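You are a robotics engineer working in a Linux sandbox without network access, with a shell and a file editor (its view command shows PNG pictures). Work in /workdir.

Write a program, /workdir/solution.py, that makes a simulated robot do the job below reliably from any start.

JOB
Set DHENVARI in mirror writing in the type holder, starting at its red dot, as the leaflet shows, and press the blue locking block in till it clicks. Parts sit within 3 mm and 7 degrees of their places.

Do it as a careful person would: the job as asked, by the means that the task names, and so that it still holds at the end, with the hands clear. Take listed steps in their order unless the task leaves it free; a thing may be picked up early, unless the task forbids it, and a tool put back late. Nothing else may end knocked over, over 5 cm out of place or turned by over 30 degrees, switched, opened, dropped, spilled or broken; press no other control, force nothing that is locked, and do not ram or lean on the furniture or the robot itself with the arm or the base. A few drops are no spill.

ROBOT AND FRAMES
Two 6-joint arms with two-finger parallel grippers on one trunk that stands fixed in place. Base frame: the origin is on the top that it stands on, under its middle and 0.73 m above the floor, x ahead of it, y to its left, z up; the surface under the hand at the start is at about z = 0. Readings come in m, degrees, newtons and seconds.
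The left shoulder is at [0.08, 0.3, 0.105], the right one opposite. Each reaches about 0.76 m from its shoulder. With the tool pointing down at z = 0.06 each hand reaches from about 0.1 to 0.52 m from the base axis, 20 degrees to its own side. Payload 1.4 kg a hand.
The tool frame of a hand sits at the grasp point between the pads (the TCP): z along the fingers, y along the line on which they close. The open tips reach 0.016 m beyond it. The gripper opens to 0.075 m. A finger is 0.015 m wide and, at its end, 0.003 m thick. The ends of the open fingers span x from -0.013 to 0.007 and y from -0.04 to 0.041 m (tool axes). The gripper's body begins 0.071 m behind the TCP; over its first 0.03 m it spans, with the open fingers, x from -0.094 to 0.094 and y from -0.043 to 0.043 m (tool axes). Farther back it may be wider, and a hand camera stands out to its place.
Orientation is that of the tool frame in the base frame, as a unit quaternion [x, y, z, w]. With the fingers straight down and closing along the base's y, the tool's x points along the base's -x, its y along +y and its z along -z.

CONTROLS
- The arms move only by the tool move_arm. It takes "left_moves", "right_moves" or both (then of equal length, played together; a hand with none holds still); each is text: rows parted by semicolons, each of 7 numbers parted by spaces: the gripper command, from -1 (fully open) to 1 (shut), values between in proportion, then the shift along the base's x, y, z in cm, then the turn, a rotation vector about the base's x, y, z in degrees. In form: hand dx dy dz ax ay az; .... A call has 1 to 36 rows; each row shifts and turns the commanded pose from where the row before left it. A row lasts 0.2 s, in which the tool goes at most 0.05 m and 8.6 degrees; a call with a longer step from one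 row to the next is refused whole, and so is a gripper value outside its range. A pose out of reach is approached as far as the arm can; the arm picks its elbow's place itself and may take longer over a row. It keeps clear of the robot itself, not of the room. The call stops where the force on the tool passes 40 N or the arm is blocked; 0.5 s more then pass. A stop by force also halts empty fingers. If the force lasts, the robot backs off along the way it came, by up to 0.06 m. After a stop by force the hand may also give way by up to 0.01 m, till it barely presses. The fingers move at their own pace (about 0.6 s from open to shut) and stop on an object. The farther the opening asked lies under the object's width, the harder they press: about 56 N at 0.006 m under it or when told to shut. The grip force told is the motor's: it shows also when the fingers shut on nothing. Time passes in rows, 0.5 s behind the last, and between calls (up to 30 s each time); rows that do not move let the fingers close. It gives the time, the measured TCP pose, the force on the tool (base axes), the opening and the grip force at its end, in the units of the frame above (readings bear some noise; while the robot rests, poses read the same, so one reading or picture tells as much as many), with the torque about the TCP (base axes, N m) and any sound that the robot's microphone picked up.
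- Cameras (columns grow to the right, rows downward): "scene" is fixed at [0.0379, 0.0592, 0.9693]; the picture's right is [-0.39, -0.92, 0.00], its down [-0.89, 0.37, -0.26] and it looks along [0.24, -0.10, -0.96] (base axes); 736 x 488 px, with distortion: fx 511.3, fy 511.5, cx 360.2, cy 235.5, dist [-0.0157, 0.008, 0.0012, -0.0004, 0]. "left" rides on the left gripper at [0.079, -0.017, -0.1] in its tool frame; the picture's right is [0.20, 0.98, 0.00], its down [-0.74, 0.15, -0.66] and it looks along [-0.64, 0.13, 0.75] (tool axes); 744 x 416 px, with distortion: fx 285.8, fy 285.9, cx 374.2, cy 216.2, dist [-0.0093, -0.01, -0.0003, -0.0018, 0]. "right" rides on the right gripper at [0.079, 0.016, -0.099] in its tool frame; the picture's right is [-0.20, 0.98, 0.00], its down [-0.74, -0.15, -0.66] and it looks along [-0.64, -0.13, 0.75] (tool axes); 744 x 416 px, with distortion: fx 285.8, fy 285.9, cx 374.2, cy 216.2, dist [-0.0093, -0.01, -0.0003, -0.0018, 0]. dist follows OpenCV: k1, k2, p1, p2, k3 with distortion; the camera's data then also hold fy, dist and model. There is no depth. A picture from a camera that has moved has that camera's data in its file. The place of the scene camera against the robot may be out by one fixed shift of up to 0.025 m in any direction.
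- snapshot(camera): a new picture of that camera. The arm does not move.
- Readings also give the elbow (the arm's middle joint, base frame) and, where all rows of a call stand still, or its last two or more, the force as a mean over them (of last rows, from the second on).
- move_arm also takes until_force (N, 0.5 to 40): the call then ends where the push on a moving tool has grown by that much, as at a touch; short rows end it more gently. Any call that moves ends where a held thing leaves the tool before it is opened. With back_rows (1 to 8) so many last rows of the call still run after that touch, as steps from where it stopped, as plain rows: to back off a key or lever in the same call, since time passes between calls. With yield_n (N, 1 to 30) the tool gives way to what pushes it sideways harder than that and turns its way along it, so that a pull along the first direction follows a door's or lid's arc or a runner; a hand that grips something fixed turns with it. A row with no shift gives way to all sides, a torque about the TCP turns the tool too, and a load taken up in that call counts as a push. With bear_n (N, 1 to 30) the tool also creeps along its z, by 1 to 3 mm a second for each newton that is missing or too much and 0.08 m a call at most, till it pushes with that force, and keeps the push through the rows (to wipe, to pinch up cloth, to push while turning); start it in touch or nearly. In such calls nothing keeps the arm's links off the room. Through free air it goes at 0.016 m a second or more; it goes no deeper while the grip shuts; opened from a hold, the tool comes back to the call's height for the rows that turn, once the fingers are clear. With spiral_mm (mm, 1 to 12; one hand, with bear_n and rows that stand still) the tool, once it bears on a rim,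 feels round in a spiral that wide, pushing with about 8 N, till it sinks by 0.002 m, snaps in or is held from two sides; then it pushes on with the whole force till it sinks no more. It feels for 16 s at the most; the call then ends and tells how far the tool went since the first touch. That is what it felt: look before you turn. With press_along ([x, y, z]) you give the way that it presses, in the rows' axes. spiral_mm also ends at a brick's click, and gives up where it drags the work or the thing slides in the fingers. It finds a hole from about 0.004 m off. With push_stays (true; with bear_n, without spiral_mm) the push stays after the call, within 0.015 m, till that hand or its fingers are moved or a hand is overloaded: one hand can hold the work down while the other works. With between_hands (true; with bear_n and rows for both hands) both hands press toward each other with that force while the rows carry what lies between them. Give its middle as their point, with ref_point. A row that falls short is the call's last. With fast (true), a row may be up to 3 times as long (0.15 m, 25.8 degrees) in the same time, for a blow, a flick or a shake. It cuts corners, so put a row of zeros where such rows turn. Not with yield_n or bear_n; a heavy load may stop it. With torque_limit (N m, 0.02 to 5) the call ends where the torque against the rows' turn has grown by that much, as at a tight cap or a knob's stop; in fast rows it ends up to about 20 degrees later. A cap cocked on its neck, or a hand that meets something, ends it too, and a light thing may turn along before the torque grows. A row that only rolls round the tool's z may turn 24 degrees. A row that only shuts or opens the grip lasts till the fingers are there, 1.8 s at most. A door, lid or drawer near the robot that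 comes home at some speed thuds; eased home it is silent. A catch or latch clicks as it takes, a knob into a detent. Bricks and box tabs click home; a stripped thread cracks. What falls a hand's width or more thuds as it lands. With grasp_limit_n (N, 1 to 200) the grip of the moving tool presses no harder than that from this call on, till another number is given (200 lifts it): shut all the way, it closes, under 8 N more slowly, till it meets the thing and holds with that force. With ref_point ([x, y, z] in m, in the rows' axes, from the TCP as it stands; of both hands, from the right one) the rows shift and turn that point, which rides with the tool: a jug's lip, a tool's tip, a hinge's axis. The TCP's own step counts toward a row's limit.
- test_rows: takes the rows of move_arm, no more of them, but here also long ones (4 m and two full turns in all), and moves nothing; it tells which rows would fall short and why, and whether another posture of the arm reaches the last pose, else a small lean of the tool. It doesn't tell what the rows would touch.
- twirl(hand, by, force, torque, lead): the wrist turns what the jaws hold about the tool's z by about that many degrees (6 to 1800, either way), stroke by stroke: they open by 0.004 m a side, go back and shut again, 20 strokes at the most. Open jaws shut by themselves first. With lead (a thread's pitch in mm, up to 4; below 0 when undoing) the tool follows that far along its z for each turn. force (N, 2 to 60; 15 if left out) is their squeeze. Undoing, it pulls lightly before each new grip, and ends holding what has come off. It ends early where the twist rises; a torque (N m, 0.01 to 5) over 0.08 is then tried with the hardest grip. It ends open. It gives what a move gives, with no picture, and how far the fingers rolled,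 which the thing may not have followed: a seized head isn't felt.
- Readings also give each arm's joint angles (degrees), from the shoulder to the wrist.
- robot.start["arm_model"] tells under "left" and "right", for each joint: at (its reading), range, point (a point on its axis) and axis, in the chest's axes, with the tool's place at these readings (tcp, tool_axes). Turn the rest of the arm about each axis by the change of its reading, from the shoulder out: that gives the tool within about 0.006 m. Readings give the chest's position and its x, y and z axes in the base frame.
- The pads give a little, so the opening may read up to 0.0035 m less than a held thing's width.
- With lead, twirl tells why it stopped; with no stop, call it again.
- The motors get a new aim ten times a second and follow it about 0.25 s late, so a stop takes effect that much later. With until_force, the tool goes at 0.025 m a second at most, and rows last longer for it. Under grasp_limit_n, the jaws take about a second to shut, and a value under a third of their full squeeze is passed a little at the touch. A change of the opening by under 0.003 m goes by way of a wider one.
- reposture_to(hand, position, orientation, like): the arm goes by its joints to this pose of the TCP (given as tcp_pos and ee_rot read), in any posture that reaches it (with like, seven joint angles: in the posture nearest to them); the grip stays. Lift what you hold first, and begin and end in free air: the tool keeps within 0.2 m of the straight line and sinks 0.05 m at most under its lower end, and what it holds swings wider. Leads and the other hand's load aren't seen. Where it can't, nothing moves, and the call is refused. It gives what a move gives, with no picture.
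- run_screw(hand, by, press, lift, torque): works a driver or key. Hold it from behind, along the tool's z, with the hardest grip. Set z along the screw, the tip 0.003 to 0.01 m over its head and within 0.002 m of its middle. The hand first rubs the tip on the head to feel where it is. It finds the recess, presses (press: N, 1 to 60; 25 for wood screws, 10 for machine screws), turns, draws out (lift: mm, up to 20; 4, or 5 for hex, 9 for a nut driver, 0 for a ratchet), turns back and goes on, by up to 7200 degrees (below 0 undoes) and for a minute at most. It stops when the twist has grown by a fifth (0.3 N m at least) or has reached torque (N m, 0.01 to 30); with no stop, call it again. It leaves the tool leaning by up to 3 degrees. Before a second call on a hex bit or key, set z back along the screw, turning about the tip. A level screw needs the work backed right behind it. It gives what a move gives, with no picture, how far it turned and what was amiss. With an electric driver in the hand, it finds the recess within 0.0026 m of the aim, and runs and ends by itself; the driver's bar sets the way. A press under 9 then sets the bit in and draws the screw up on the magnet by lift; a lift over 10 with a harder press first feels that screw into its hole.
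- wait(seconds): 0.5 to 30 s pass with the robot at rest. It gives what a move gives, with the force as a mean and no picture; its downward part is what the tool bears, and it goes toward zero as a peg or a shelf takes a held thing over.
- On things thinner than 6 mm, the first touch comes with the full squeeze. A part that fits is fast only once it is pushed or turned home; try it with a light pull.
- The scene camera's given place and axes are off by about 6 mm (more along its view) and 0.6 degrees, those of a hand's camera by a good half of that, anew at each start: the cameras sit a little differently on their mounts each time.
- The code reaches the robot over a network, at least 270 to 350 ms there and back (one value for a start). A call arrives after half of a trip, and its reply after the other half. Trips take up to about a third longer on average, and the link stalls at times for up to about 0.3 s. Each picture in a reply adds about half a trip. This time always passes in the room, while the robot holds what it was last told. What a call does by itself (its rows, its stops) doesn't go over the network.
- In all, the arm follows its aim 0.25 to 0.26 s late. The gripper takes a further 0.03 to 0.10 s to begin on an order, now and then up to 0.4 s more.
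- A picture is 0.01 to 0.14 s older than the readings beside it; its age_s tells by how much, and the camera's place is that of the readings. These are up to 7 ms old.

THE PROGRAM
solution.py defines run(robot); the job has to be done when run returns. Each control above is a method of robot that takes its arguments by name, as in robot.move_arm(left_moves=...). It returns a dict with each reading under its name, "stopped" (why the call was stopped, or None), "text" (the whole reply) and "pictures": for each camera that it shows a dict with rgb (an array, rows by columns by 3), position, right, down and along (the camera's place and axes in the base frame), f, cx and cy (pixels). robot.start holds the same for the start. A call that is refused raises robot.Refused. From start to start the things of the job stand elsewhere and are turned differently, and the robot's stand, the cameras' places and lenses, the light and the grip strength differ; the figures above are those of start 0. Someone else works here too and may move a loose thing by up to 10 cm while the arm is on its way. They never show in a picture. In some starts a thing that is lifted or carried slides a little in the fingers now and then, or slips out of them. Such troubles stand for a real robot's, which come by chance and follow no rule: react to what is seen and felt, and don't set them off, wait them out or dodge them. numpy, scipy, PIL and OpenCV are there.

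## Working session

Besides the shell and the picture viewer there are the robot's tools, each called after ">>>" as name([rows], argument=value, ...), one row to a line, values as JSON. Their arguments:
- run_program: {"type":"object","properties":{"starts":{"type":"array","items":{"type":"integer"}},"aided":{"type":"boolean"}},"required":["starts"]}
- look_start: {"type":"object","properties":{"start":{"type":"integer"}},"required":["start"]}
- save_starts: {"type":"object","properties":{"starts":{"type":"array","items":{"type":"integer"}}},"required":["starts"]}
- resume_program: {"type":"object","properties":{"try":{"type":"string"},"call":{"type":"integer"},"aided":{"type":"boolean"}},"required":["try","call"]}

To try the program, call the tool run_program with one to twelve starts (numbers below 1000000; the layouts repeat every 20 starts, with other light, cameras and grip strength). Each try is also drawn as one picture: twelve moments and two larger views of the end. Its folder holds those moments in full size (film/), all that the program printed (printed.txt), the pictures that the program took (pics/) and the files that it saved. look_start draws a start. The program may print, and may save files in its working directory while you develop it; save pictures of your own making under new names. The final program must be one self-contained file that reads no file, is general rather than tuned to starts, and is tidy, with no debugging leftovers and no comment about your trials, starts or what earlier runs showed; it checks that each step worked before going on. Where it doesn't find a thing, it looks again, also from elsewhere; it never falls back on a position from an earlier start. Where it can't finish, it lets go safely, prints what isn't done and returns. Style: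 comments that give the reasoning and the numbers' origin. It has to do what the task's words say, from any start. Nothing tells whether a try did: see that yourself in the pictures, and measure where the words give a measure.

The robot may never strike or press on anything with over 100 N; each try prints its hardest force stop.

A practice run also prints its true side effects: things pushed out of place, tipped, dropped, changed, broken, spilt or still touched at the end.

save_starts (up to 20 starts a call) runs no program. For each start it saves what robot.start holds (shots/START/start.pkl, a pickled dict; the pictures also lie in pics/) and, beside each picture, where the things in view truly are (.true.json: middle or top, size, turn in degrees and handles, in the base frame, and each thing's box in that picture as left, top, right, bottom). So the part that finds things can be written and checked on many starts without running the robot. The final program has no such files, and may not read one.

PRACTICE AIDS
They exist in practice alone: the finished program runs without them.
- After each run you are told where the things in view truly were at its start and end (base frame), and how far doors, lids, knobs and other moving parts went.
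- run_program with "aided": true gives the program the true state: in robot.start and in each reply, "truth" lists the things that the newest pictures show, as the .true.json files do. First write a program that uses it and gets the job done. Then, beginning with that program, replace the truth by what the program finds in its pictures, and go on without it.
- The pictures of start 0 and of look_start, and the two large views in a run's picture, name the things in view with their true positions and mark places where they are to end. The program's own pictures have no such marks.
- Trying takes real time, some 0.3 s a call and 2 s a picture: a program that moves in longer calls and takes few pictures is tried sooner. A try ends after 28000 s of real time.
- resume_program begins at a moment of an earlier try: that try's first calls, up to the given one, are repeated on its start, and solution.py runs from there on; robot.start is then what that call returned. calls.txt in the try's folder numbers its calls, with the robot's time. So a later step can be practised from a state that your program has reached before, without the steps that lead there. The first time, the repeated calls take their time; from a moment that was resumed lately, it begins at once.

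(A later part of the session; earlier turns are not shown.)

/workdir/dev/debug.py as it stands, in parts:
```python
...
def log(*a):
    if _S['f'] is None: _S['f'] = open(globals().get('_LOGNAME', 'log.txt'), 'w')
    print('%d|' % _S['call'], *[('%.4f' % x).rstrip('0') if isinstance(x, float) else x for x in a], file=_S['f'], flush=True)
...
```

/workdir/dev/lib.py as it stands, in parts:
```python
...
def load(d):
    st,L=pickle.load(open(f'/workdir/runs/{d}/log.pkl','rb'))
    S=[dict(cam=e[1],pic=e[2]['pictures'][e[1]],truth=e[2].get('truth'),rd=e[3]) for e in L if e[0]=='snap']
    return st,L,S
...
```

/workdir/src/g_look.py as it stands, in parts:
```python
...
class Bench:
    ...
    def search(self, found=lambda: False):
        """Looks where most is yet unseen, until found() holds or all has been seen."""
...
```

>>> run_program(starts=[0,1,2,3,4,5,6,7,8,9,10,11], aided=true)

```text
start 0: the program ran to its end; ended at 960 s after 408 calls; force stops 0; side effects: none; picture: runs/008_start0/film.png
truly, at the start (base frame, m): letter d slug middle [0.362, 0.147, 0.024], turned 37.0 degrees; letter h slug middle [0.418, 0.313, 0.024], turned 100.0 degrees; letter e slug middle [0.194, 0.063, 0.01], turned 145.0 degrees; letter n slug middle [0.349, -0.223, 0.024], turned -136.0 degrees; letter v slug middle [0.227, 0.14, 0.024], turned -51.0 degrees; letter a slug middle [0.425, 0.227, 0.024], turned -21.0 degrees; letter r slug middle [0.384, -0.281, 0.024], turned -158.0 degrees; letter i slug middle [0.199, -0.129, 0.012], turned -27.0 degrees; locking block middle [0.329, -0.153, 0.023], turned 34.0 degrees; letter o slug middle [0.368, -0.19, 0.024], turned -90.0 degrees; letter s slug middle [0.288, -0.145, 0.024], turned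 -96.0 degrees; blue t-shirt middle [0.605, -0.392, 0.044]; orange polishing cloth middle [0.566, 0.451, 0.021]; type kit board middle [0.343, 0.005, 0.018], turned -90.0 degrees; type holder middle [0.348, 0.005, 0.023], turned -90.0 degrees; leaflet middle [0.609, -0.046, 0.133], turned -84.0 degrees
truly, at the end (base frame, m): letter d slug middle [0.303, -0.052, 0.036], turned -90.0 degrees; letter h slug middle [0.304, -0.037, 0.036], turned -90.0 degrees; letter e slug middle [0.304, -0.023, 0.036], turned -90.0 degrees; letter n slug middle [0.303, -0.01, 0.036], turned -90.0 degrees; letter v slug middle [0.303, 0.005, 0.036], turned -90.0 degrees; letter a slug middle [0.304, 0.02, 0.036], turned -90.0 degrees; letter r slug middle [0.303, 0.035, 0.036], turned -90.0 degrees; letter i slug middle [0.303, 0.046, 0.036], turned 90.0 degrees; locking block middle [0.304, 0.061, 0.041], turned 90.0 degrees; letter o slug middle [0.368, -0.19, 0.024], turned -90.0 degrees; orange polishing cloth middle [0.566, 0.451, 0.021]; letter s slug middle [0.288, -0.145, 0.024], turned -96.0 degrees; blue t-shirt middle [0.605, -0.392, 0.044]
D: it does not show in its place
R: the right arm cannot reach a pose
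block: it does not show in its place
block: what was taken for a part does not show from other sides
block: what was taken for a part does not show from other sides
block: what was taken for a part does not show from other sides
block: what was taken for a part does not show from other sides
block: what was taken for a part does not show from other sides
set: DHENVARI

start 1: the program ran to its end; ended at 828 s after 358 calls; force stops 0; side effects: none; picture: runs/008_start1/film.png
truly, at the start (base frame, m): letter d slug middle [0.258, 0.256, 0.024], turned -44.0 degrees; letter h slug middle [0.369, 0.345, 0.024], turned 40.0 degrees; letter e slug middle [0.222, 0.18, 0.024], turned -105.0 degrees; letter n slug middle [0.186, 0.093, 0.01], turned 94.0 degrees; letter v slug middle [0.445, -0.236, 0.024], turned 169.0 degrees; letter a slug middle [0.428, 0.207, 0.024], turned -15.0 degrees; letter r slug middle [0.403, -0.241, 0.024], turned 34.0 degrees; letter i slug middle [0.302, 0.299, 0.024], turned -70.0 degrees; locking block middle [0.242, -0.226, 0.023], turned 140.0 degrees; letter o slug middle [0.368, -0.19, 0.024], turned -90.0 degrees; letter s slug middle [0.288, -0.145, 0.024], turned -96.0 degrees; blue t-shirt middle [0.605, -0.392, 0.044]; orange polishing cloth middle [0.566, 0.451, 0.021]; type kit board middle [0.343, 0.005, 0.018], turned -90.0 degrees; type holder middle [0.348, 0.005, 0.023], turned -90.0 degrees; leaflet middle [0.62, 0.051, 0.133], turned -88.0 degrees
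truly, at the end (base frame, m): letter d slug middle [0.303, -0.052, 0.036], turned -90.0 degrees; letter h slug middle [0.303, -0.037, 0.036], turned -90.0 degrees; letter e slug middle [0.303, -0.024, 0.036], turned -90.0 degrees; letter n slug middle [0.303, -0.01, 0.036], turned -90.0 degrees; letter v slug middle [0.304, 0.005, 0.036], turned -90.0 degrees; letter a slug middle [0.303, 0.02, 0.036], turned -90.0 degrees; letter r slug middle [0.303, 0.035, 0.036], turned -90.0 degrees; letter i slug middle [0.304, 0.046, 0.036], turned 90.0 degrees; locking block middle [0.303, 0.06, 0.035], turned -89.0 degrees; letter o slug middle [0.368, -0.19, 0.024], turned -90.0 degrees; orange polishing cloth middle [0.566, 0.451, 0.021]; letter s slug middle [0.288, -0.145, 0.024], turned -96.0 degrees; blue t-shirt middle [0.605, -0.392, 0.044]
D: it does not show in its place
H: it has not come to sit in its place
N: it has not come to sit in its place
block: what was taken for a part does not show from other sides
set: DHENVARIblock

start 2: the program ran to its end; ended at 152 s after 75 calls; force stops 0; side effects: none; picture: runs/008_start2/film.png
truly, at the start (base frame, m): letter d slug middle [0.187, 0.341, 0.007], turned -15.0 degrees; letter h slug middle [0.379, 0.422, 0.024], turned -56.0 degrees; letter e slug middle [0.226, 0.201, 0.024], turned 92.0 degrees; letter n slug middle [0.258, -0.082, 0.024], turned 97.0 degrees; letter v slug middle [0.411, -0.169, 0.024], turned -7.0 degrees; letter a slug middle [0.244, 0.289, 0.024], turned 177.0 degrees; letter r slug middle [0.19, -0.173, 0.012], turned -12.0 degrees; letter i slug middle [0.224, -0.004, 0.024], turned -59.0 degrees; locking block middle [0.439, -0.033, 0.023], turned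 -86.0 degrees; type kit board middle [0.343, 0.105, 0.018], turned -90.0 degrees; blue t-shirt middle [0.605, -0.292, 0.044]; type holder middle [0.348, 0.105, 0.023], turned -90.0 degrees; letter o slug middle [0.368, -0.09, 0.024], turned -90.0 degrees; leaflet middle [0.622, 0.18, 0.133], turned -89.0 degrees; letter s slug middle [0.288, -0.045, 0.024], turned -96.0 degrees; orange polishing cloth middle [0.566, 0.551, 0.021]
truly, at the end (base frame, m): letter d slug middle [0.187, 0.341, 0.007], turned -15.0 degrees; letter h slug middle [0.379, 0.422, 0.024], turned -56.0 degrees; letter e slug middle [0.226, 0.201, 0.024], turned 92.0 degrees; letter n slug middle [0.258, -0.082, 0.024], turned 97.0 degrees; letter v slug middle [0.411, -0.169, 0.024], turned -7.0 degrees; letter a slug middle [0.244, 0.289, 0.024], turned 177.0 degrees; letter r slug middle [0.19, -0.173, 0.012], turned -12.0 degrees; letter i slug middle [0.224, -0.004, 0.024], turned -59.0 degrees; locking block middle [0.439, -0.033, 0.023], turned -86.0 degrees; orange polishing cloth middle [0.566, 0.551, 0.021]; type holder middle [0.348, 0.105, 0.023], turned -90.0 degrees; type kit board middle [0.343, 0.105, 0.018], turned -90.0 degrees; blue t-shirt middle [0.605, -0.292, 0.044]; letter o slug middle [0.368, -0.09, 0.024], turned -90.0 degrees; letter s slug middle [0.288, -0.045, 0.024], turned -96.0 degrees; leaflet middle [0.622, 0.18, 0.133], turned -89.0 degrees
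D: what was taken for a part does not show from other sides
D: what was taken for a part does not show from other sides
D: what was taken for a part does not show from other sides
D: what was taken for a part does not show from other sides
D: what was taken for a part does not show from other sides
D: the left arm has no free way
D: the left arm has no free way
D: the left arm has no free way
set:

start 3: the program ran to its end; ended at 442 s after 194 calls; force stops 0; side effects: none; picture: runs/008_start3/film.png
truly, at the start (base frame, m): letter d slug middle [0.2, 0.144, 0.012], turned -49.0 degrees; letter h slug middle [0.424, 0.299, 0.024], turned 156.0 degrees; letter e slug middle [0.428, 0.254, 0.024], turned -108.0 degrees; letter n slug middle [0.192, 0.199, 0.012], turned 11.0 degrees; letter v slug middle [0.251, -0.065, 0.024], turned -102.0 degrees; letter a slug middle [0.399, 0.43, 0.024], turned -35.0 degrees; letter r slug middle [0.257, -0.229, 0.024], turned 67.0 degrees; letter i slug middle [0.408, -0.053, 0.024], turned -178.0 degrees; locking block middle [0.181, -0.091, 0.01], turned -81.0 degrees; type kit board middle [0.343, 0.105, 0.018], turned -90.0 degrees; blue t-shirt middle [0.605, -0.292, 0.044]; type holder middle [0.348, 0.105, 0.023], turned -90.0 degrees; letter o slug middle [0.368, -0.09, 0.024], turned -90.0 degrees; letter s slug middle [0.288, -0.045, 0.024], turned -96.0 degrees; leaflet middle [0.609, 0.082, 0.133], turned -91.0 degrees; orange polishing cloth middle [0.566, 0.551, 0.021]
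truly, at the end (base frame, m): letter d slug middle [0.303, 0.046, 0.037], turned -90.0 degrees; letter h slug middle [0.424, 0.299, 0.024], turned 156.0 degrees; letter e slug middle [0.428, 0.254, 0.024], turned -108.0 degrees; letter n slug middle [0.192, 0.199, 0.012], turned 11.0 degrees; letter v slug middle [0.251, -0.065, 0.024], turned -102.0 degrees; letter a slug middle [0.399, 0.43, 0.024], turned -35.0 degrees; letter r slug middle [0.257, -0.229, 0.024], turned 67.0 degrees; letter i slug middle [0.408, -0.053, 0.024], turned -178.0 degrees; locking block middle [0.181, -0.091, 0.01], turned -81.0 degrees; orange polishing cloth middle [0.566, 0.551, 0.021]; type holder middle [0.348, 0.105, 0.023], turned -90.0 degrees; blue t-shirt middle [0.605, -0.292, 0.044]; type kit board middle [0.343, 0.105, 0.018], turned -90.0 degrees; letter o slug middle [0.368, -0.09, 0.024], turned -90.0 degrees; letter s slug middle [0.288, -0.045, 0.024], turned -96.0 degrees
D: it is no longer where it was
D: it does not show in its place
D: what was taken for a part does not show from other sides
D: what was taken for a part does not show from other sides
D: what was taken for a part does not show from other sides
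D: it is no longer where it was
D: what was taken for a part does not show from other sides
D: what was taken for a part does not show from other sides
set:

start 4: the program ran to its end; ended at 829 s after 360 calls; force stops 0; side effects: none; picture: runs/008_start4/film.png
truly, at the start (base frame, m): letter d slug middle [0.221, 0.225, 0.024], turned 18.0 degrees; letter h slug middle [0.286, 0.223, 0.024], turned -90.0 degrees; letter e slug middle [0.458, -0.031, 0.024], turned -176.0 degrees; letter n slug middle [0.332, 0.28, 0.024], turned -20.0 degrees; letter v slug middle [0.26, -0.248, 0.024], turned 75.0 degrees; letter a slug middle [0.378, 0.324, 0.024], turned -46.0 degrees; letter r slug middle [0.419, -0.19, 0.024], turned 164.0 degrees; letter i slug middle [0.227, 0.052, 0.024], turned -70.0 degrees; locking block middle [0.417, -0.081, 0.023], turned -138.0 degrees; blue t-shirt middle [0.605, -0.292, 0.044]; type kit board middle [0.343, 0.105, 0.018], turned -90.0 degrees; letter o slug middle [0.368, -0.09, 0.024], turned -90.0 degrees; type holder middle [0.348, 0.105, 0.023], turned -90.0 degrees; letter s slug middle [0.288, -0.045, 0.024], turned -96.0 degrees; orange polishing cloth middle [0.566, 0.551, 0.021]; leaflet middle [0.6, 0.04, 0.133], turned -88.0 degrees
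truly, at the end (base frame, m): letter d slug middle [0.303, 0.048, 0.036], turned -90.0 degrees; letter h slug middle [0.303, 0.063, 0.036], turned -90.0 degrees; letter e slug middle [0.303, 0.076, 0.036], turned -90.0 degrees; letter n slug middle [0.304, 0.09, 0.036], turned -90.0 degrees; letter v slug middle [0.303, 0.105, 0.036], turned -90.0 degrees; letter a slug middle [0.303, 0.12, 0.036], turned -91.0 degrees; letter r slug middle [0.303, 0.135, 0.036], turned -91.0 degrees; letter i slug middle [0.303, 0.146, 0.036], turned -91.0 degrees; locking block middle [0.303, 0.16, 0.034], turned -90.0 degrees; orange polishing cloth middle [0.566, 0.551, 0.021]; type holder middle [0.348, 0.105, 0.023], turned -90.0 degrees; type kit board middle [0.343, 0.105, 0.018], turned -90.0 degrees; blue t-shirt middle [0.605, -0.292, 0.044]; letter o slug middle [0.368, -0.09, 0.024], turned -90.0 degrees; letter s slug middle [0.288, -0.045, 0.024], turned -96.0 degrees
D: it has not come to sit in its place
D: it has not come to sit in its place
N: it is no longer where it was
set: DHENVARIblock

start 5: the program ran to its end; ended at 880 s after 391 calls; force stops 5, the hardest at 42 N; side effects: none; picture: runs/008_start5/film.png
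truly, at the start (base frame, m): letter d slug middle [0.248, 0.432, 0.024], turned 27.0 degrees; letter h slug middle [0.254, 0.38, 0.024], turned -56.0 degrees; letter e slug middle [0.408, 0.333, 0.024], turned 27.0 degrees; letter n slug middle [0.441, 0.27, 0.024], turned -99.0 degrees; letter v slug middle [0.289, -0.13, 0.024], turned 12.0 degrees; letter a slug middle [0.326, 0.434, 0.024], turned 16.0 degrees; letter r slug middle [0.391, -0.004, 0.024], turned -46.0 degrees; letter i slug middle [0.224, 0.129, 0.024], turned 54.0 degrees; locking block middle [0.293, -0.199, 0.023], turned -139.0 degrees; blue t-shirt middle [0.605, -0.242, 0.044]; letter o slug middle [0.368, -0.04, 0.024], turned -90.0 degrees; letter s slug middle [0.288, 0.005, 0.024], turned -96.0 degrees; type holder middle [0.348, 0.155, 0.023], turned -90.0 degrees; orange polishing cloth middle [0.566, 0.601, 0.021]; type kit board middle [0.343, 0.155, 0.018], turned -90.0 degrees
truly, at the end (base frame, m): letter d slug middle [0.297, 0.107, 0.036], turned -89.0 degrees; letter h slug middle [0.297, 0.121, 0.036], turned 91.0 degrees; letter e slug middle [0.296, 0.135, 0.036], turned -89.0 degrees; letter n slug middle [0.297, 0.149, 0.036], turned -89.0 degrees; letter v slug middle [0.296, 0.164, 0.036], turned -89.0 degrees; letter a slug middle [0.296, 0.179, 0.036], turned -89.0 degrees; letter r slug middle [0.296, 0.194, 0.036], turned -89.0 degrees; letter i slug middle [0.296, 0.213, 0.028], turned -9.0 degrees; locking block middle [0.231, 0.203, 0.023], turned 29.0 degrees; type holder middle [0.341, 0.164, 0.023], turned -89.0 degrees; orange polishing cloth middle [0.566, 0.601, 0.021]; type kit board middle [0.343, 0.155, 0.018], turned -90.0 degrees; leaflet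 middle [0.597, 0.224, 0.133], turned -88.0 degrees; blue t-shirt middle [0.605, -0.242, 0.044]; letter o slug middle [0.368, -0.04, 0.024], turned -90.0 degrees
block: the left arm was stopped: stopped in row 4 (left hand): the force on the tool passed its limit at 41 N (the readings are from after the stop); the commanded pose is now the measured one
block: the left arm was stopped: stopped in row 4 (left hand): the force on the tool passed its limit at 41 N (the readings are from after the stop); the commanded pose is now the measured one
block: it does not show in its place
block: the left arm was stopped: stopped in row 4 (left hand): the force on the tool passed its limit at 42 N (the readings are from after the stop); the commanded pose is now the measured one
block: the left arm was stopped: stopped in row 4 (left hand): the force on the tool passed its limit at 42 N (the readings are from after the stop); the commanded pose is now the measured one
block: it is no longer where it was
block: the left arm was stopped: stopped in row 4 (left hand): the force on the tool passed its limit at 42 N (the readings are from after the stop); the commanded pose is now the measured one
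block: it is no longer where it was
set: DHENVARI

start 6: the program ran to its end; ended at 885 s after 377 calls; force stops 0; side effects: none; picture: runs/008_start6/film.png
truly, at the start (base frame, m): letter d slug middle [0.217, 0.294, 0.024], turned 34.0 degrees; letter h slug middle [0.181, 0.103, 0.01], turned 66.0 degrees; letter e slug middle [0.382, 0.318, 0.024], turned -88.0 degrees; letter n slug middle [0.42, -0.145, 0.024], turned 39.0 degrees; letter v slug middle [0.19, 0.006, 0.012], turned 37.0 degrees; letter a slug middle [0.27, 0.22, 0.024], turned 24.0 degrees; letter r slug middle [0.255, -0.276, 0.024], turned -25.0 degrees; letter i slug middle [0.179, -0.059, 0.004], turned -21.0 degrees; locking block middle [0.415, -0.318, 0.023], turned -1.0 degrees; letter o slug middle [0.368, -0.19, 0.024], turned -90.0 degrees; blue t-shirt middle [0.605, -0.392, 0.044]; orange polishing cloth middle [0.566, 0.451, 0.021]; type kit board middle [0.343, 0.005, 0.018], turned -90.0 degrees; type holder middle [0.348, 0.005, 0.023], turned -90.0 degrees; leaflet middle [0.622, 0.03, 0.133], turned -86.0 degrees
truly, at the end (base frame, m): letter d slug middle [0.303, -0.052, 0.036], turned -90.0 degrees; letter h slug middle [0.303, -0.037, 0.036], turned 90.0 degrees; letter e slug middle [0.303, -0.024, 0.036], turned -90.0 degrees; letter n slug middle [0.303, -0.01, 0.036], turned 90.0 degrees; letter v slug middle [0.303, 0.005, 0.036], turned -90.0 degrees; letter a slug middle [0.303, 0.02, 0.036], turned -90.0 degrees; letter r slug middle [0.303, 0.035, 0.036], turned -90.0 degrees; letter i slug middle [0.303, 0.046, 0.036], turned 90.0 degrees; locking block middle [0.303, 0.06, 0.035], turned 90.0 degrees; orange polishing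 cloth middle [0.566, 0.451, 0.021]; blue t-shirt middle [0.605, -0.392, 0.044]; letter s slug middle [0.288, -0.145, 0.024], turned -96.0 degrees
H: it has been moved
R: the right arm cannot reach a pose
block: it has not come to sit in its place
set: DHENVARIblock

start 7: the program ran to its end; ended at 611 s after 286 calls; force stops 0; side effects: none; picture: runs/008_start7/film.png
truly, at the start (base frame, m): letter d slug middle [0.239, 0.027, 0.024], turned -103.0 degrees; letter h slug middle [0.273, 0.397, 0.024], turned -126.0 degrees; letter e slug middle [0.197, 0.153, 0.012], turned -155.0 degrees; letter n slug middle [0.418, -0.216, 0.024], turned -133.0 degrees; letter v slug middle [0.191, 0.061, 0.012], turned 3.0 degrees; letter a slug middle [0.45, 0.371, 0.024], turned 2.0 degrees; letter r slug middle [0.302, -0.22, 0.024], turned 51.0 degrees; letter i slug middle [0.405, 0.311, 0.024], turned -167.0 degrees; locking block middle [0.272, -0.086, 0.023], turned -117.0 degrees; type kit board middle [0.343, 0.105, 0.018], turned -90.0 degrees; blue t-shirt middle [0.605, -0.292, 0.044]; type holder middle [0.348, 0.105, 0.023], turned -90.0 degrees; letter o slug middle [0.368, -0.09, 0.024], turned -90.0 degrees; letter s slug middle [0.288, -0.045, 0.024], turned -96.0 degrees; orange polishing cloth middle [0.566, 0.551, 0.021]; leaflet middle [0.604, 0.033, 0.133], turned -89.0 degrees
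truly, at the end (base frame, m): letter d slug middle [0.303, 0.048, 0.036], turned -90.0 degrees; letter h slug middle [0.303, 0.063, 0.036], turned 90.0 degrees; letter e slug middle [0.303, 0.076, 0.036], turned -90.0 degrees; letter n slug middle [0.303, 0.09, 0.036], turned -90.0 degrees; letter v slug middle [0.303, 0.105, 0.036], turned -90.0 degrees; letter a slug middle [0.303, 0.12, 0.036], turned -90.0 degrees; letter r slug middle [0.303, 0.135, 0.036], turned -90.0 degrees; letter i slug middle [0.303, 0.156, 0.028], turned 170.0 degrees; locking block middle [0.272, -0.086, 0.023], turned -117.0 degrees; orange polishing cloth middle [0.566, 0.551, 0.021]; type holder middle [0.348, 0.105, 0.023], turned -90.0 degrees; type kit board middle [0.343, 0.105, 0.018], turned -90.0 degrees; blue t-shirt middle [0.605, -0.292, 0.044]; letter o slug middle [0.368, -0.09, 0.024], turned -90.0 degrees; letter s slug middle [0.288, -0.045, 0.024], turned -96.0 degrees
E: it has not come to sit in its place
E: it has not come to sit in its place
N: the right arm cannot reach a pose
I: it does not show in its place
I: no way to get hold of it
set: DHENVAR

start 8: the program ran to its end; ended at 669 s after 306 calls; force stops 0; side effects: none; picture: runs/008_start8/film.png
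truly, at the start (base frame, m): letter d slug middle [0.344, 0.372, 0.024], turned -73.0 degrees; letter e slug middle [0.224, 0.01, 0.024], turned -6.0 degrees; letter n slug middle [0.352, -0.116, 0.024], turned -45.0 degrees; letter v slug middle [0.397, -0.183, 0.024], turned -72.0 degrees; letter a slug middle [0.336, 0.476, 0.024], turned 4.0 degrees; letter r slug middle [0.397, -0.148, 0.024], turned -121.0 degrees; letter i slug middle [0.259, 0.405, 0.024], turned -17.0 degrees; locking block middle [0.297, -0.159, 0.023], turned 165.0 degrees; type kit board middle [0.343, 0.155, 0.018], turned -90.0 degrees; type holder middle [0.348, 0.155, 0.023], turned -90.0 degrees; leaflet middle [0.602, 0.231, 0.133], turned -91.0 degrees; blue t-shirt middle [0.605, -0.242, 0.044]; letter o slug middle [0.368, -0.04, 0.024], turned -90.0 degrees; letter s slug middle [0.288, 0.005, 0.024], turned -96.0 degrees; orange polishing cloth middle [0.566, 0.601, 0.021]
truly, at the end (base frame, m): letter d slug middle [0.303, 0.097, 0.036], turned -90.0 degrees; letter h slug middle [0.303, 0.112, 0.036], turned 90.0 degrees; letter e slug middle [0.303, 0.126, 0.036], turned -90.0 degrees; letter n slug middle [0.303, 0.14, 0.036], turned -90.0 degrees; letter v slug middle [0.303, 0.155, 0.036], turned -90.0 degrees; letter a slug middle [0.303, 0.17, 0.036], turned -90.0 degrees; letter r slug middle [0.303, 0.185, 0.036], turned -90.0 degrees; letter i slug middle [0.304, 0.195, 0.036], turned 90.0 degrees; locking block middle [0.303, 0.21, 0.035], turned 91.0 degrees; type holder middle [0.348, 0.155, 0.023], turned -90.0 degrees; type kit board middle [0.343, 0.155, 0.018], turned -90.0 degrees; orange polishing cloth middle [0.566, 0.601, 0.021]; leaflet middle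 [0.602, 0.231, 0.133], turned -91.0 degrees; blue t-shirt middle [0.605, -0.242, 0.044]
E: it has not come to sit in its place
E: it has not come to sit in its place
set: DHENVARIblock

start 9: the program ran to its end; ended at 741 s after 355 calls; force stops 0; side effects: none; picture: runs/008_start9/film.png
truly, at the start (base frame, m): letter d slug middle [0.421, 0.174, 0.024], turned -37.0 degrees; letter h slug middle [0.358, 0.202, 0.024], turned -156.0 degrees; letter e slug middle [0.375, 0.296, 0.024], turned 24.0 degrees; letter n slug middle [0.22, 0.109, 0.024], turned -76.0 degrees; letter v slug middle [0.442, -0.133, 0.024], turned -34.0 degrees; letter a slug middle [0.199, 0.198, 0.012], turned 28.0 degrees; letter r slug middle [0.265, -0.323, 0.024], turned -148.0 degrees; letter i slug middle [0.235, 0.078, 0.024], turned -111.0 degrees; locking block middle [0.403, -0.187, 0.023], turned 178.0 degrees; letter o slug middle [0.368, -0.19, 0.024], turned -90.0 degrees; blue t-shirt middle [0.605, -0.392, 0.044]; orange polishing cloth middle [0.566, 0.451, 0.021]; type kit board middle [0.343, 0.005, 0.018], turned -90.0 degrees; type holder middle [0.348, 0.005, 0.023], turned -90.0 degrees; leaflet middle [0.605, 0.026, 0.133], turned -85.0 degrees
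truly, at the end (base frame, m): letter d slug middle [0.303, -0.052, 0.036], turned -90.0 degrees; letter h slug middle [0.304, -0.038, 0.036], turned 90.0 degrees; letter e slug middle [0.303, -0.024, 0.036], turned -90.0 degrees; letter n slug middle [0.303, -0.01, 0.036], turned -90.0 degrees; letter v slug middle [0.303, 0.005, 0.036], turned -90.0 degrees; letter a slug middle [0.303, 0.02, 0.036], turned -90.0 degrees; letter r slug middle [0.303, 0.035, 0.036], turned -90.0 degrees; letter i slug middle [0.303, 0.046, 0.036], turned -89.0 degrees; locking block middle [0.303, 0.06, 0.036], turned -90.0 degrees; letter o slug middle [0.368, -0.19, 0.024], turned -90.0 degrees; orange polishing cloth middle [0.566, 0.451, 0.021]; letter s slug middle [0.288, -0.145, 0.024], turned -96.0 degrees; blue t-shirt middle [0.605, -0.392, 0.044]
D: it has not come to sit in its place
V: the right arm cannot reach a pose
A: it has not come to sit in its place
A: the left arm was stopped: stopped in row 7 (left hand): the held thing left the tool; the commanded pose is now the measured one
block: it has not come to sit in its place
set: DHENVARIblock

start 10: the program ran to its end; ended at 1119 s after 468 calls; force stops 1, the hardest at 40 N; side effects: none; picture: runs/008_start10/film.png
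truly, at the start (base frame, m): letter d slug middle [0.226, 0.249, 0.024], turned -50.0 degrees; letter h slug middle [0.222, 0.168, 0.024], turned -53.0 degrees; letter e slug middle [0.357, -0.149, 0.024], turned 17.0 degrees; letter n slug middle [0.351, 0.179, 0.024], turned -64.0 degrees; letter v slug middle [0.322, -0.132, 0.024], turned -153.0 degrees; letter a slug middle [0.222, 0.213, 0.024], turned -158.0 degrees; letter r slug middle [0.185, -0.201, 0.007], turned -79.0 degrees; letter i slug middle [0.387, 0.319, 0.024], turned -158.0 degrees; locking block middle [0.34, -0.271, 0.023], turned 141.0 degrees; letter o slug middle [0.368, -0.19, 0.024], turned -90.0 degrees; letter s slug middle [0.288, -0.145, 0.024], turned -96.0 degrees; blue t-shirt middle [0.605, -0.392, 0.044]; orange polishing cloth middle [0.566, 0.451, 0.021]; leaflet middle [0.613, 0.091, 0.133], turned -93.0 degrees; type kit board middle [0.343, 0.005, 0.018], turned -90.0 degrees; type holder middle [0.348, 0.005, 0.023], turned -90.0 degrees
truly, at the end (base frame, m): letter d slug middle [0.303, -0.052, 0.036], turned -90.0 degrees; letter h slug middle [0.303, -0.038, 0.036], turned -90.0 degrees; letter e slug middle [0.304, -0.024, 0.036], turned -90.0 degrees; letter n slug middle [0.303, -0.01, 0.036], turned -90.0 degrees; letter v slug middle [0.303, 0.005, 0.036], turned -90.0 degrees; letter a slug middle [0.303, 0.02, 0.036], turned -90.0 degrees; letter r slug middle [0.303, 0.035, 0.036], turned -90.0 degrees; letter i slug middle [0.303, 0.046, 0.036], turned 90.0 degrees; locking block middle [0.303, 0.06, 0.035], turned -90.0 degrees; orange polishing cloth middle [0.566, 0.451, 0.021]; letter o slug middle [0.368, -0.19, 0.024], turned -90.0 degrees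; letter s slug middle [0.288, -0.145, 0.024], turned -96.0 degrees; blue t-shirt middle [0.605, -0.392, 0.044]
N: it has been moved
N: it has not come to sit in its place
R: the left arm has no free way
R: the right arm was stopped: stopped in row 1 (right hand): the force on the tool passed its limit at 40 N (the readings are from after the stop); the commanded pose is now the measured one
R: it is no longer where it was
set: DHENVARIblock

start 11: the program ran to its end; ended at 525 s after 230 calls; force stops 0; side effects: none; picture: runs/008_start11/film.png
truly, at the start (base frame, m): letter d slug middle [0.236, -0.016, 0.024], turned -5.0 degrees; letter h slug middle [0.441, 0.293, 0.024], turned 2.0 degrees; letter e slug middle [0.22, 0.158, 0.024], turned -174.0 degrees; letter n slug middle [0.4, -0.254, 0.024], turned 160.0 degrees; letter v slug middle [0.224, -0.151, 0.024], turned -150.0 degrees; letter a slug middle [0.316, 0.313, 0.024], turned -152.0 degrees; letter r slug middle [0.443, -0.162, 0.024], turned 161.0 degrees; letter i slug middle [0.189, 0.096, 0.012], turned -95.0 degrees; locking block middle [0.243, -0.25, 0.023], turned -66.0 degrees; letter o slug middle [0.368, -0.19, 0.024], turned -90.0 degrees; letter s slug middle [0.288, -0.145, 0.024], turned -96.0 degrees; blue t-shirt middle [0.605, -0.392, 0.044]; orange polishing cloth middle [0.566, 0.451, 0.021]; leaflet middle [0.614, 0.09, 0.133], turned -85.0 degrees; type kit board middle [0.343, 0.005, 0.018], turned -90.0 degrees; type holder middle [0.348, 0.005, 0.023], turned -90.0 degrees
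truly, at the end (base frame, m): letter d slug middle [0.303, -0.052, 0.036], turned -90.0 degrees; letter h slug middle [0.303, -0.038, 0.036], turned -90.0 degrees; letter e slug middle [0.303, -0.024, 0.036], turned -90.0 degrees; letter n slug middle [0.303, -0.01, 0.036], turned -90.0 degrees; letter v slug middle [0.303, 0.005, 0.036], turned -90.0 degrees; letter a slug middle [0.303, 0.02, 0.036], turned -90.0 degrees; letter r slug middle [0.303, 0.054, 0.031], turned -31.0 degrees; letter i slug middle [0.189, 0.096, 0.012], turned -95.0 degrees; locking block middle [0.243, -0.25, 0.023], turned -66.0 degrees; letter o slug middle [0.368, -0.19, 0.024], turned -90.0 degrees; orange polishing cloth middle [0.566, 0.451, 0.021]; letter s slug middle [0.288, -0.145, 0.024], turned -96.0 degrees; blue t-shirt middle [0.605, -0.392, 0.044]
V: the right arm has no free way
R: it does not show in its place
R: no way to get hold of it
set: DHENVA
```

```bash
cd /workdir
cat > dev/lv.py <<'E'
import sys,re
# lv.py run from to [filter-regex]
run,a,b=sys.argv[1],int(sys.argv[2]),int(sys.argv[3]);f=sys.argv[4] if len(sys.argv)>4 else '.'
only=sys.argv[5] if len(sys.argv)>5 else None
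for l in open(f'/workdir/runs/{run}/log.txt'):
    m=re.match(r'(\d+)\|',l)
    if m and a<=int(m[1])<=b and re.search(f,l):
        l=l.rstrip()
        if only and (' seen' in l or ' true' in l): l=l[:l.index('|')+6]+' '+' '.join(x for x in re.findall(r'\S+\([^)]*\)',l) if x[0] in only)
        print(re.sub(r' +',' ',l).replace('[ ','[')[:230])
E
grep -h EXTRA runs/008_*/log.txt | cut -c1-150 | sort | uniq | head -20; for s in 1 4; do n=$(grep "PLAN block" runs/008_start$s/log.txt | tail -1 | cut -d'|' -f1); python dev/lv.py 008_start$s $n 999 'foot|held|play|true|seen|grip' b | tail -32; done
```

```text
233| EXTRA {'stopped in row 7 (left hand)': 'the held thing left the tool; the commanded pose is now the measured one'}
243| EXTRA {'heard': 'snap'}
246| EXTRA {'stops so far': '1, the hardest at 41 N', 'stopped in row 4 (left hand)': 'the force on the tool passed its limit at 41 N (the readings ar
247| EXTRA {'heard': 'pop', 'stops so far': '1, the hardest at 41 N'}
248| EXTRA {'stops so far': '1, the hardest at 41 N'}
250| EXTRA {'stops so far': '1, the hardest at 41 N'}
251| EXTRA {'stops so far': '1, the hardest at 41 N'}
252| EXTRA {'stops so far': '1, the hardest at 41 N'}
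254| EXTRA {'stops so far': '1, the hardest at 41 N'}
256| EXTRA {'stops so far': '1, the hardest at 41 N'}
257| EXTRA {'stops so far': '1, the hardest at 41 N'}
259| EXTRA {'stops so far': '1, the hardest at 41 N'}
260| EXTRA {'stops so far': '1, the hardest at 41 N'}
262| EXTRA {'stops so far': '1, the hardest at 41 N'}
264| EXTRA {'stops so far': '1, the hardest at 41 N'}
265| EXTRA {'stops so far': '1, the hardest at 41 N'}
266| EXTRA {'stops so far': '1, the hardest at 41 N'}
267| EXTRA {'stops so far': '1, the hardest at 41 N'}
268| EXTRA {'stops so far': '1, the hardest at 41 N'}
269| EXTRA {'stops so far': '1, the hardest at 41 N'}
342| play right 24 t 796.2 tcp [1.8 50.3 99.1] off [0.7 -3.8 3.4 -0.3 -0.3 -0.8] F [-3.3, -2.7, -2.5] op 0.019
343| held block 0.00 0.84 [-0.3 -0.1 0.3 -0. 2.1 -0. ] now [0.9 -0.1 18.9]
343| seen 
343| true b(3 53 79|-90 t5)
344| play right 12 t 800.8 tcp [1.3 51.5 69. ] off [0.4 -1.6 -0.8 -0.5 -0.2 -0.1] F [-0.5, 0.3, -0.8] op 0.019
345| held block 0.00 0.67 [0. 0.2 0.3 -0. -0. 0. ] now [0.9 0.1 19.2]
345| seen 
345| true b(-0 57 50|-89 t5)
345| foot block [-1.3 2.2 15.1] [-0.6 5.8 0.1]
346| play right 6 t 804. tcp [0.3 47.6 62.8] off [-0.9 5.6 -2.2 0.1 0.2 0.2] F [3.3, 6.4, 1.1] op 0.019
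346| foot block [-3. -2.4 9.8] [0. 6.2 0.2]
347| play right 5 t 805.8 tcp [0. 47.7 62.3] off [-1.1 3.7 7.3 0.5 0.1 0.2] F [4.8, 7.0, 6.8] op 0.019
347| foot block [-3.2 -2.1 9.4] [0.5 6.1 0.2]
348| play right 6 t 808. tcp [4.3 47.5 56.5] off [-8.8 3.5 5.5 0.8 0.9 0.2] F [-5.9, -2.9, -0.7] op 0.019
348| foot block [0.7 -2.2 3.6] [0.8 6.9 0.3]
349| play right 6 t 810.1 tcp [-0.3 49.5 52.9] off [-0.4 5.6 7.6 1.3 0.5 0.4] F [5.2, 4.9, 5.9] op 0.019
349| foot block [-0.7 0.2 -0.2] [1.3 0.5 0.4]
350| play right 4 t 811.8 tcp [-1.3 50.3 52.3] off [-1.4 0.4 15.1 1.3 0.4 0.4] F [1.3, -0.6, 5.4] op 0.019
350| foot block [-1.7 1. -0.7] [1.3 0.4 0.4]
351| play right 4 t 813.4 tcp [-1.4 50.4 51.9] off [-1.5 0.5 23.7 1.3 0.4 0.4] F [4.6, 3.1, 11.4] op 0.019
351| foot block [-1.8 1.1 -1.2] [1.3 0.5 0.4]
352| play right 4 t 815.1 tcp [-1.5 50.4 51.6] off [-1.7 0.4 33.4 1.8 0.1 0.3] F [1.6, 1.1, 14.7] op 0.019
352| foot block [-1.7 1.3 -1.4] [1.8 0.1 0.3]
353| play right 4 t 816.8 tcp [-1.9 50.7 50.7] off [-2. 0.8 47.5 2.4 -0.4 0.2] F [1.4, -0.9, 18.8] op 0.019
353| foot block [-1.8 1.9 -2.3] [2.4 -0.4 0.2]
354| play right 11 t 819.8 tcp [-1.1 51. 53.2] off [-1.2 1.5 -0. 0.6 0.5 0.4] F [0.8, 0.8, 0.8] op 0.019
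354| foot block [-1.5 0.7 0. ] [-0.4 0.5 0.4]
355| play right 1 t 821.2 tcp [-0.6 50.5 53.1] off [-0.7 1. -0.2 0.6 0.4 0.3] F [1.1, 0.1, 0.2] op 0.032
356| play right 4 t 822.9 tcp [-1.4 48.5 76.5] off [-1.5 -0.9 -5.7 -0.1 0.8 0.2] F [-5.0, -6.2, -3.8] op 0.032
357| seen block(0.2 55.4 34.5|-88 up|0.00 0.56)
357| true b(-0 55 35|-89 t0)
358| play right 16 t 828.2 tcp [-33.5 -473.1 110.1] off [4.4 -0.1 -1.5 0.2 -0.5 0.7] F [2.2, -0.9, -0.1] op 0.032
344| play left 13 t 796.5 tcp [2.6 56. 95.7] off [1.6 -2.5 -0.4 0. -0.3 -0.1] F [-0.8, -0.5, -1.8] op 0.02
345| held block 0.00 0.59 [-1.8 0.3 3.3 -0. -1.6 0. ] now [-2.7 0.3 22. ]
345| seen 
345| true b(1 55 76|-90 t84)
346| play left 12 t 801.5 tcp [0.6 59.2 74. ] off [-0.5 -0.5 0.6 -0.2 0. 0.1] F [-3.3, 1.8, -1.6] op 0.02
347| held block 0.00 0.54 [-0.1 0.2 0.4 0. 0. -0. ] now [-2.8 0.6 22.4]
347| seen 
347| true b(-1 60 54|-90 t84)
347| foot block [-2. 3.8 16.8] [-0.1 6. 0.2]
348| play left 6 t 805. tcp [-0. 52.3 70.1] off [-0.9 3.6 1.2 0.2 0.1 -0.4] F [-2.7, 3.9, -2.1] op 0.02
348| foot block [-3. -4.3 13.3] [0.2 6.1 -0.4]
349| play left 5 t 807. tcp [0.8 52.5 64.4] off [-0. 1.7 5.5 0. -0.2 -0.3] F [1.1, 0.7, 2.1] op 0.02
349| foot block [-2. -4.2 7.5] [0. 5.8 -0.3]
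350| play left 6 t 809.1 tcp [4.6 54.1 61.9] off [-8.3 3.3 7.1 0.7 0.7 0.2] F [-3.7, 1.9, 2.7] op 0.02
350| foot block [1.3 -2.2 5.1] [0.7 6.7 0.2]
351| play left 6 t 811.3 tcp [0.7 52.6 60. ] off [1.3 1.8 11. 0.5 -0.2 -0.2] F [2.8, -0.2, 4.4] op 0.02
351| foot block [1.3 -3.9 3. ] [0.5 -0.2 -0.2]
352| play left 4 t 813. tcp [1.1 54.5 58.5] off [1.7 -2.3 17.5 -0.1 -0.9 -0. ] F [1.4, -3.2, 12.5] op 0.02
352| foot block [2.2 -2.2 1.5] [-0.1 -0.9 -0. ]
353| play left 4 t 814.7 tcp [0.7 54.9 54.2] off [1.3 -1.9 22.2 -0.2 -1.4 -0. ] F [1.1, -2.5, 14.3] op 0.02
353| foot block [2. -2. -2.7] [-0.2 -1.4 -0. ]
354| play left 4 t 816.3 tcp [0.6 55.3 52.4] off [1.2 -1.5 30.4 -0.4 -1.5 -0. ] F [-0.3, -2.5, 20.9] op 0.02
354| foot block [2.1 -1.6 -4.6] [-0.4 -1.5 -0. ]
355| play left 4 t 818. tcp [-0.8 57. 48.4] off [-0.2 0.2 41.4 -0.3 -1.8 0.1] F [-3.5, -1.0, 28.7] op 0.0199
355| foot block [0.7 0.1 -8.6] [-0.3 -1.8 0.1]
356| play left 10 t 820.9 tcp [1.1 56.8 54.3] off [1.7 0.4 -2.7 0.2 -0.4 0. ] F [-0.9, 0.2, -2.3] op 0.0199
356| foot block [1.9 -0.4 -2.7] [-0.8 -0.4 0. ]
357| play left 1 t 822.2 tcp [-0.3 57.6 54.7] off [0.3 1.2 -2.3 0.4 -0. 0. ] F [-0.7, -0.9, -1.5] op 0.0322
358| play left 4 t 824. tcp [-0.2 57.9 77. ] off [0.4 1.4 -5.1 0.6 0.2 0. ] F [0.0, -0.8, -2.7] op 0.0322
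359| seen block(0.1 55.7 34.5|-91 up|0.00 0.58)
359| true b(-0 55 34|-90 t89)
360| play left 12 t 829.2 tcp [-15. 357.9 110.7] off [1.9 -1.7 -0.3 0.7 -0.2 -0.8] F [0.7, -0.9, 1.2] op 0.0322
```

```bash
cd /workdir; cat > dev/heard.py <<'E'
import pickle,sys,glob
for d in sorted(glob.glob(f'/workdir/runs/{sys.argv[1]}_*'),key=lambda d:int(d.split('start')[1])):
    st,rec=pickle.load(open(d+'/rec.pkl','rb'))
    print(d.split('_')[-1],[(i+1,r[2]['heard']) for i,r in enumerate(rec) if r[2].get('heard')])
E
python dev/heard.py 008; grep -h "examined block\|read block\|gripped block" runs/008_start{0,1,4,5,6,8,9,10}/log.txt | cut -c1-200; for s in 0 1 4 5 6 8 9 10; do echo == $s; grep -h "true" runs/008_start$s/log.txt | grep -o "b([^)]*)" | tail -1; done
```

```text
start0 []
start1 [(349, 'snap')]
start2 []
start3 []
start4 []
start5 [(243, 'snap'), (247, 'pop')]
start6 [(370, 'snap')]
start7 []
start8 [(299, 'snap')]
start9 [(350, 'snap'), (351, 'pop')]
start10 [(463, 'snap')]
start11 []
316| examined block [  26.2 -156.9   22. ] (array([0., 0., 0.]), array([  26.1, -158.4,   22.5]), array([0., 0., 1.]), [np.float64(0.75), np.float64(0.78), np.float64(0.79)])
316| read block [0. 0. 1.] [0. 0. 1.] [np.float64(0.0), np.float64(0.0), np.float64(0.0)]
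322| gripped block 0.02 0.019
363| examined block [ 0.7 58.8 44.5] (array([0., 0., 0.]), array([ 0.4, 57. , 43. ]), array([-1.,  0.,  0.]), [np.float64(0.39), np.float64(0.72), np.float64(0.32)])
375| examined block [ 0.  57.3 43. ] (array([0., 0., 0.]), array([ 0.2, 57.2, 43. ]), array([-1.,  0.,  0.]), [np.float64(0.41), np.float64(0.7), np.float64(0.33)])
387| examined block [ 0.2 57.2 43. ] (array([0., 0., 0.]), array([ 0.3, 57.1, 43. ]), array([-1.,  0.,  0.]), [np.float64(0.4), np.float64(0.69), np.float64(0.35)])
397| examined block [ 0.1 57.2 43. ] (array([0., 0., 0.]), array([ 0.2, 57.1, 43. ]), array([-1.,  0.,  0.]), [np.float64(0.41), np.float64(0.71), np.float64(0.33)])
407| examined block [ 0.7 57.2 43. ] (array([0., 0., 0.]), array([ 0.4, 57.2, 43. ]), array([-1.,  0.,  0.]), [np.float64(0.41), np.float64(0.71), np.float64(0.33)])
327| examined block [ -61.8 -232.7   22. ] (array([0., 0., 0.]), array([ -57.3, -213.9,   21. ]), array([-1.,  0.,  0.]), [np.float64(0.0), np.float64(0.05), np.float64(0.0)])
335| examined block [   1.8 -264.    22.5] (array([0., 0., 0.]), array([   1.8, -263.7,   22.5]), array([0., 0., 1.]), [np.float64(0.77), np.float64(0.85), np.float64(0.72)])
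335| read block [0. 0. 1.] [0. 0. 1.] [np.float64(0.0), np.float64(0.0), np.float64(0.0)]
341| gripped block 0.02 0.019
308| examined block [ 114.4 -187.8   22. ] (array([0., 0., 0.]), array([ 114.5, -187.3,   22. ]), array([0., 1., 0.]), [np.float64(0.77), np.float64(0.27), np.float64(0.77)])
308| read block [ 0.7 -0.7  0. ] [0. 1. 0.] [np.float64(0.0), np.float64(0.0), np.float64(0.0)]
318| gripped block 0.018 0.0173
330| gripped block 0.018 0.0171
343| gripped block 0.02 0.02
213| examined block [ -10.  -353.1   22.5] (array([0., 0., 0.]), array([  -9.8, -353.5,   22.5]), array([0., 0., 1.]), [np.float64(0.8), np.float64(0.72), np.float64(0.79)])
213| read block [0. 0. 1.] [0. 0. 1.] [np.float64(0.0), np.float64(0.0), np.float64(0.0)]
219| gripped block 0.018 0.0172
234| gripped block 0.02 0.0188
259| gripped block 0.02 0.0189
285| gripped block 0.02 0.0189
307| examined block [-1.3 67.6 44.5] (array([0., 0., 0.]), array([-1.9, 68.1, 44.5]), array([0., 0., 1.]), [np.float64(0.76), np.float64(0.51), np.float64(0.66)])
307| read block [0. 0. 1.] [0. 0. 1.] [np.float64(0.0), np.float64(0.0), np.float64(0.0)]
315| gripped block 0.02 0.0192
342| gripped block 0.02 0.0189
369| gripped block 0.02 0.0186
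331| examined block [ 111.8 -323.5   22.5] (array([0., 0., 0.]), array([ 112. , -322.7,   22.5]), array([0., 0., 1.]), [np.float64(0.67), np.float64(0.78), np.float64(0.66)])
331| read block [0. 0. 1.] [0. 0. 1.] [np.float64(0.0), np.float64(0.0), np.float64(0.0)]
337| gripped block 0.02 0.0187
360| gripped block 0.02 0.019
278| examined block [  -7.6 -313.9   22.5] (array([0., 0., 0.]), array([  -6. , -313.9,   22.5]), array([0., 0., 1.]), [np.float64(0.7), np.float64(0.81), np.float64(0.7)])
278| read block [0. 0. 1.] [0. 0. 1.] [np.float64(0.0), np.float64(0.0), np.float64(0.0)]
289| gripped block 0.02 0.019
305| examined block [ 100.3 -193.    22.5] (array([0., 0., 0.]), array([ 100.2, -191.6,   22.5]), array([0., 0., 1.]), [np.float64(0.61), np.float64(0.75), np.float64(0.56)])
305| read block [0. 0. 1.] [0. 0. 1.] [np.float64(0.0), np.float64(0.0), np.float64(0.0)]
315| gripped block 0.02 0.0192
338| gripped block 0.02 0.019
445| examined block [  37.3 -276.6   22.5] (array([0., 0., 0.]), array([  37.3, -275.9,   22.5]), array([0., 0., 1.]), [np.float64(0.51), np.float64(0.75), np.float64(0.58)])
445| read block [0. 0. 1.] [0. 0. 1.] [np.float64(0.0), np.float64(0.0), np.float64(0.0)]
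451| gripped block 0.02 0.0189
== 0
b(1 56 41|90 t21)
== 1
b(-0 55 35|-89 t0)
== 4
b(-0 55 34|-90 t89)
== 5
b(-72 48 23|29 t0)
== 6
b(-0 55 35|90 t0)
== 8
b(-0 55 35|91 t0)
== 9
b(-0 55 36|-90 t0)
== 10
b(-0 55 35|-90 t0)
```

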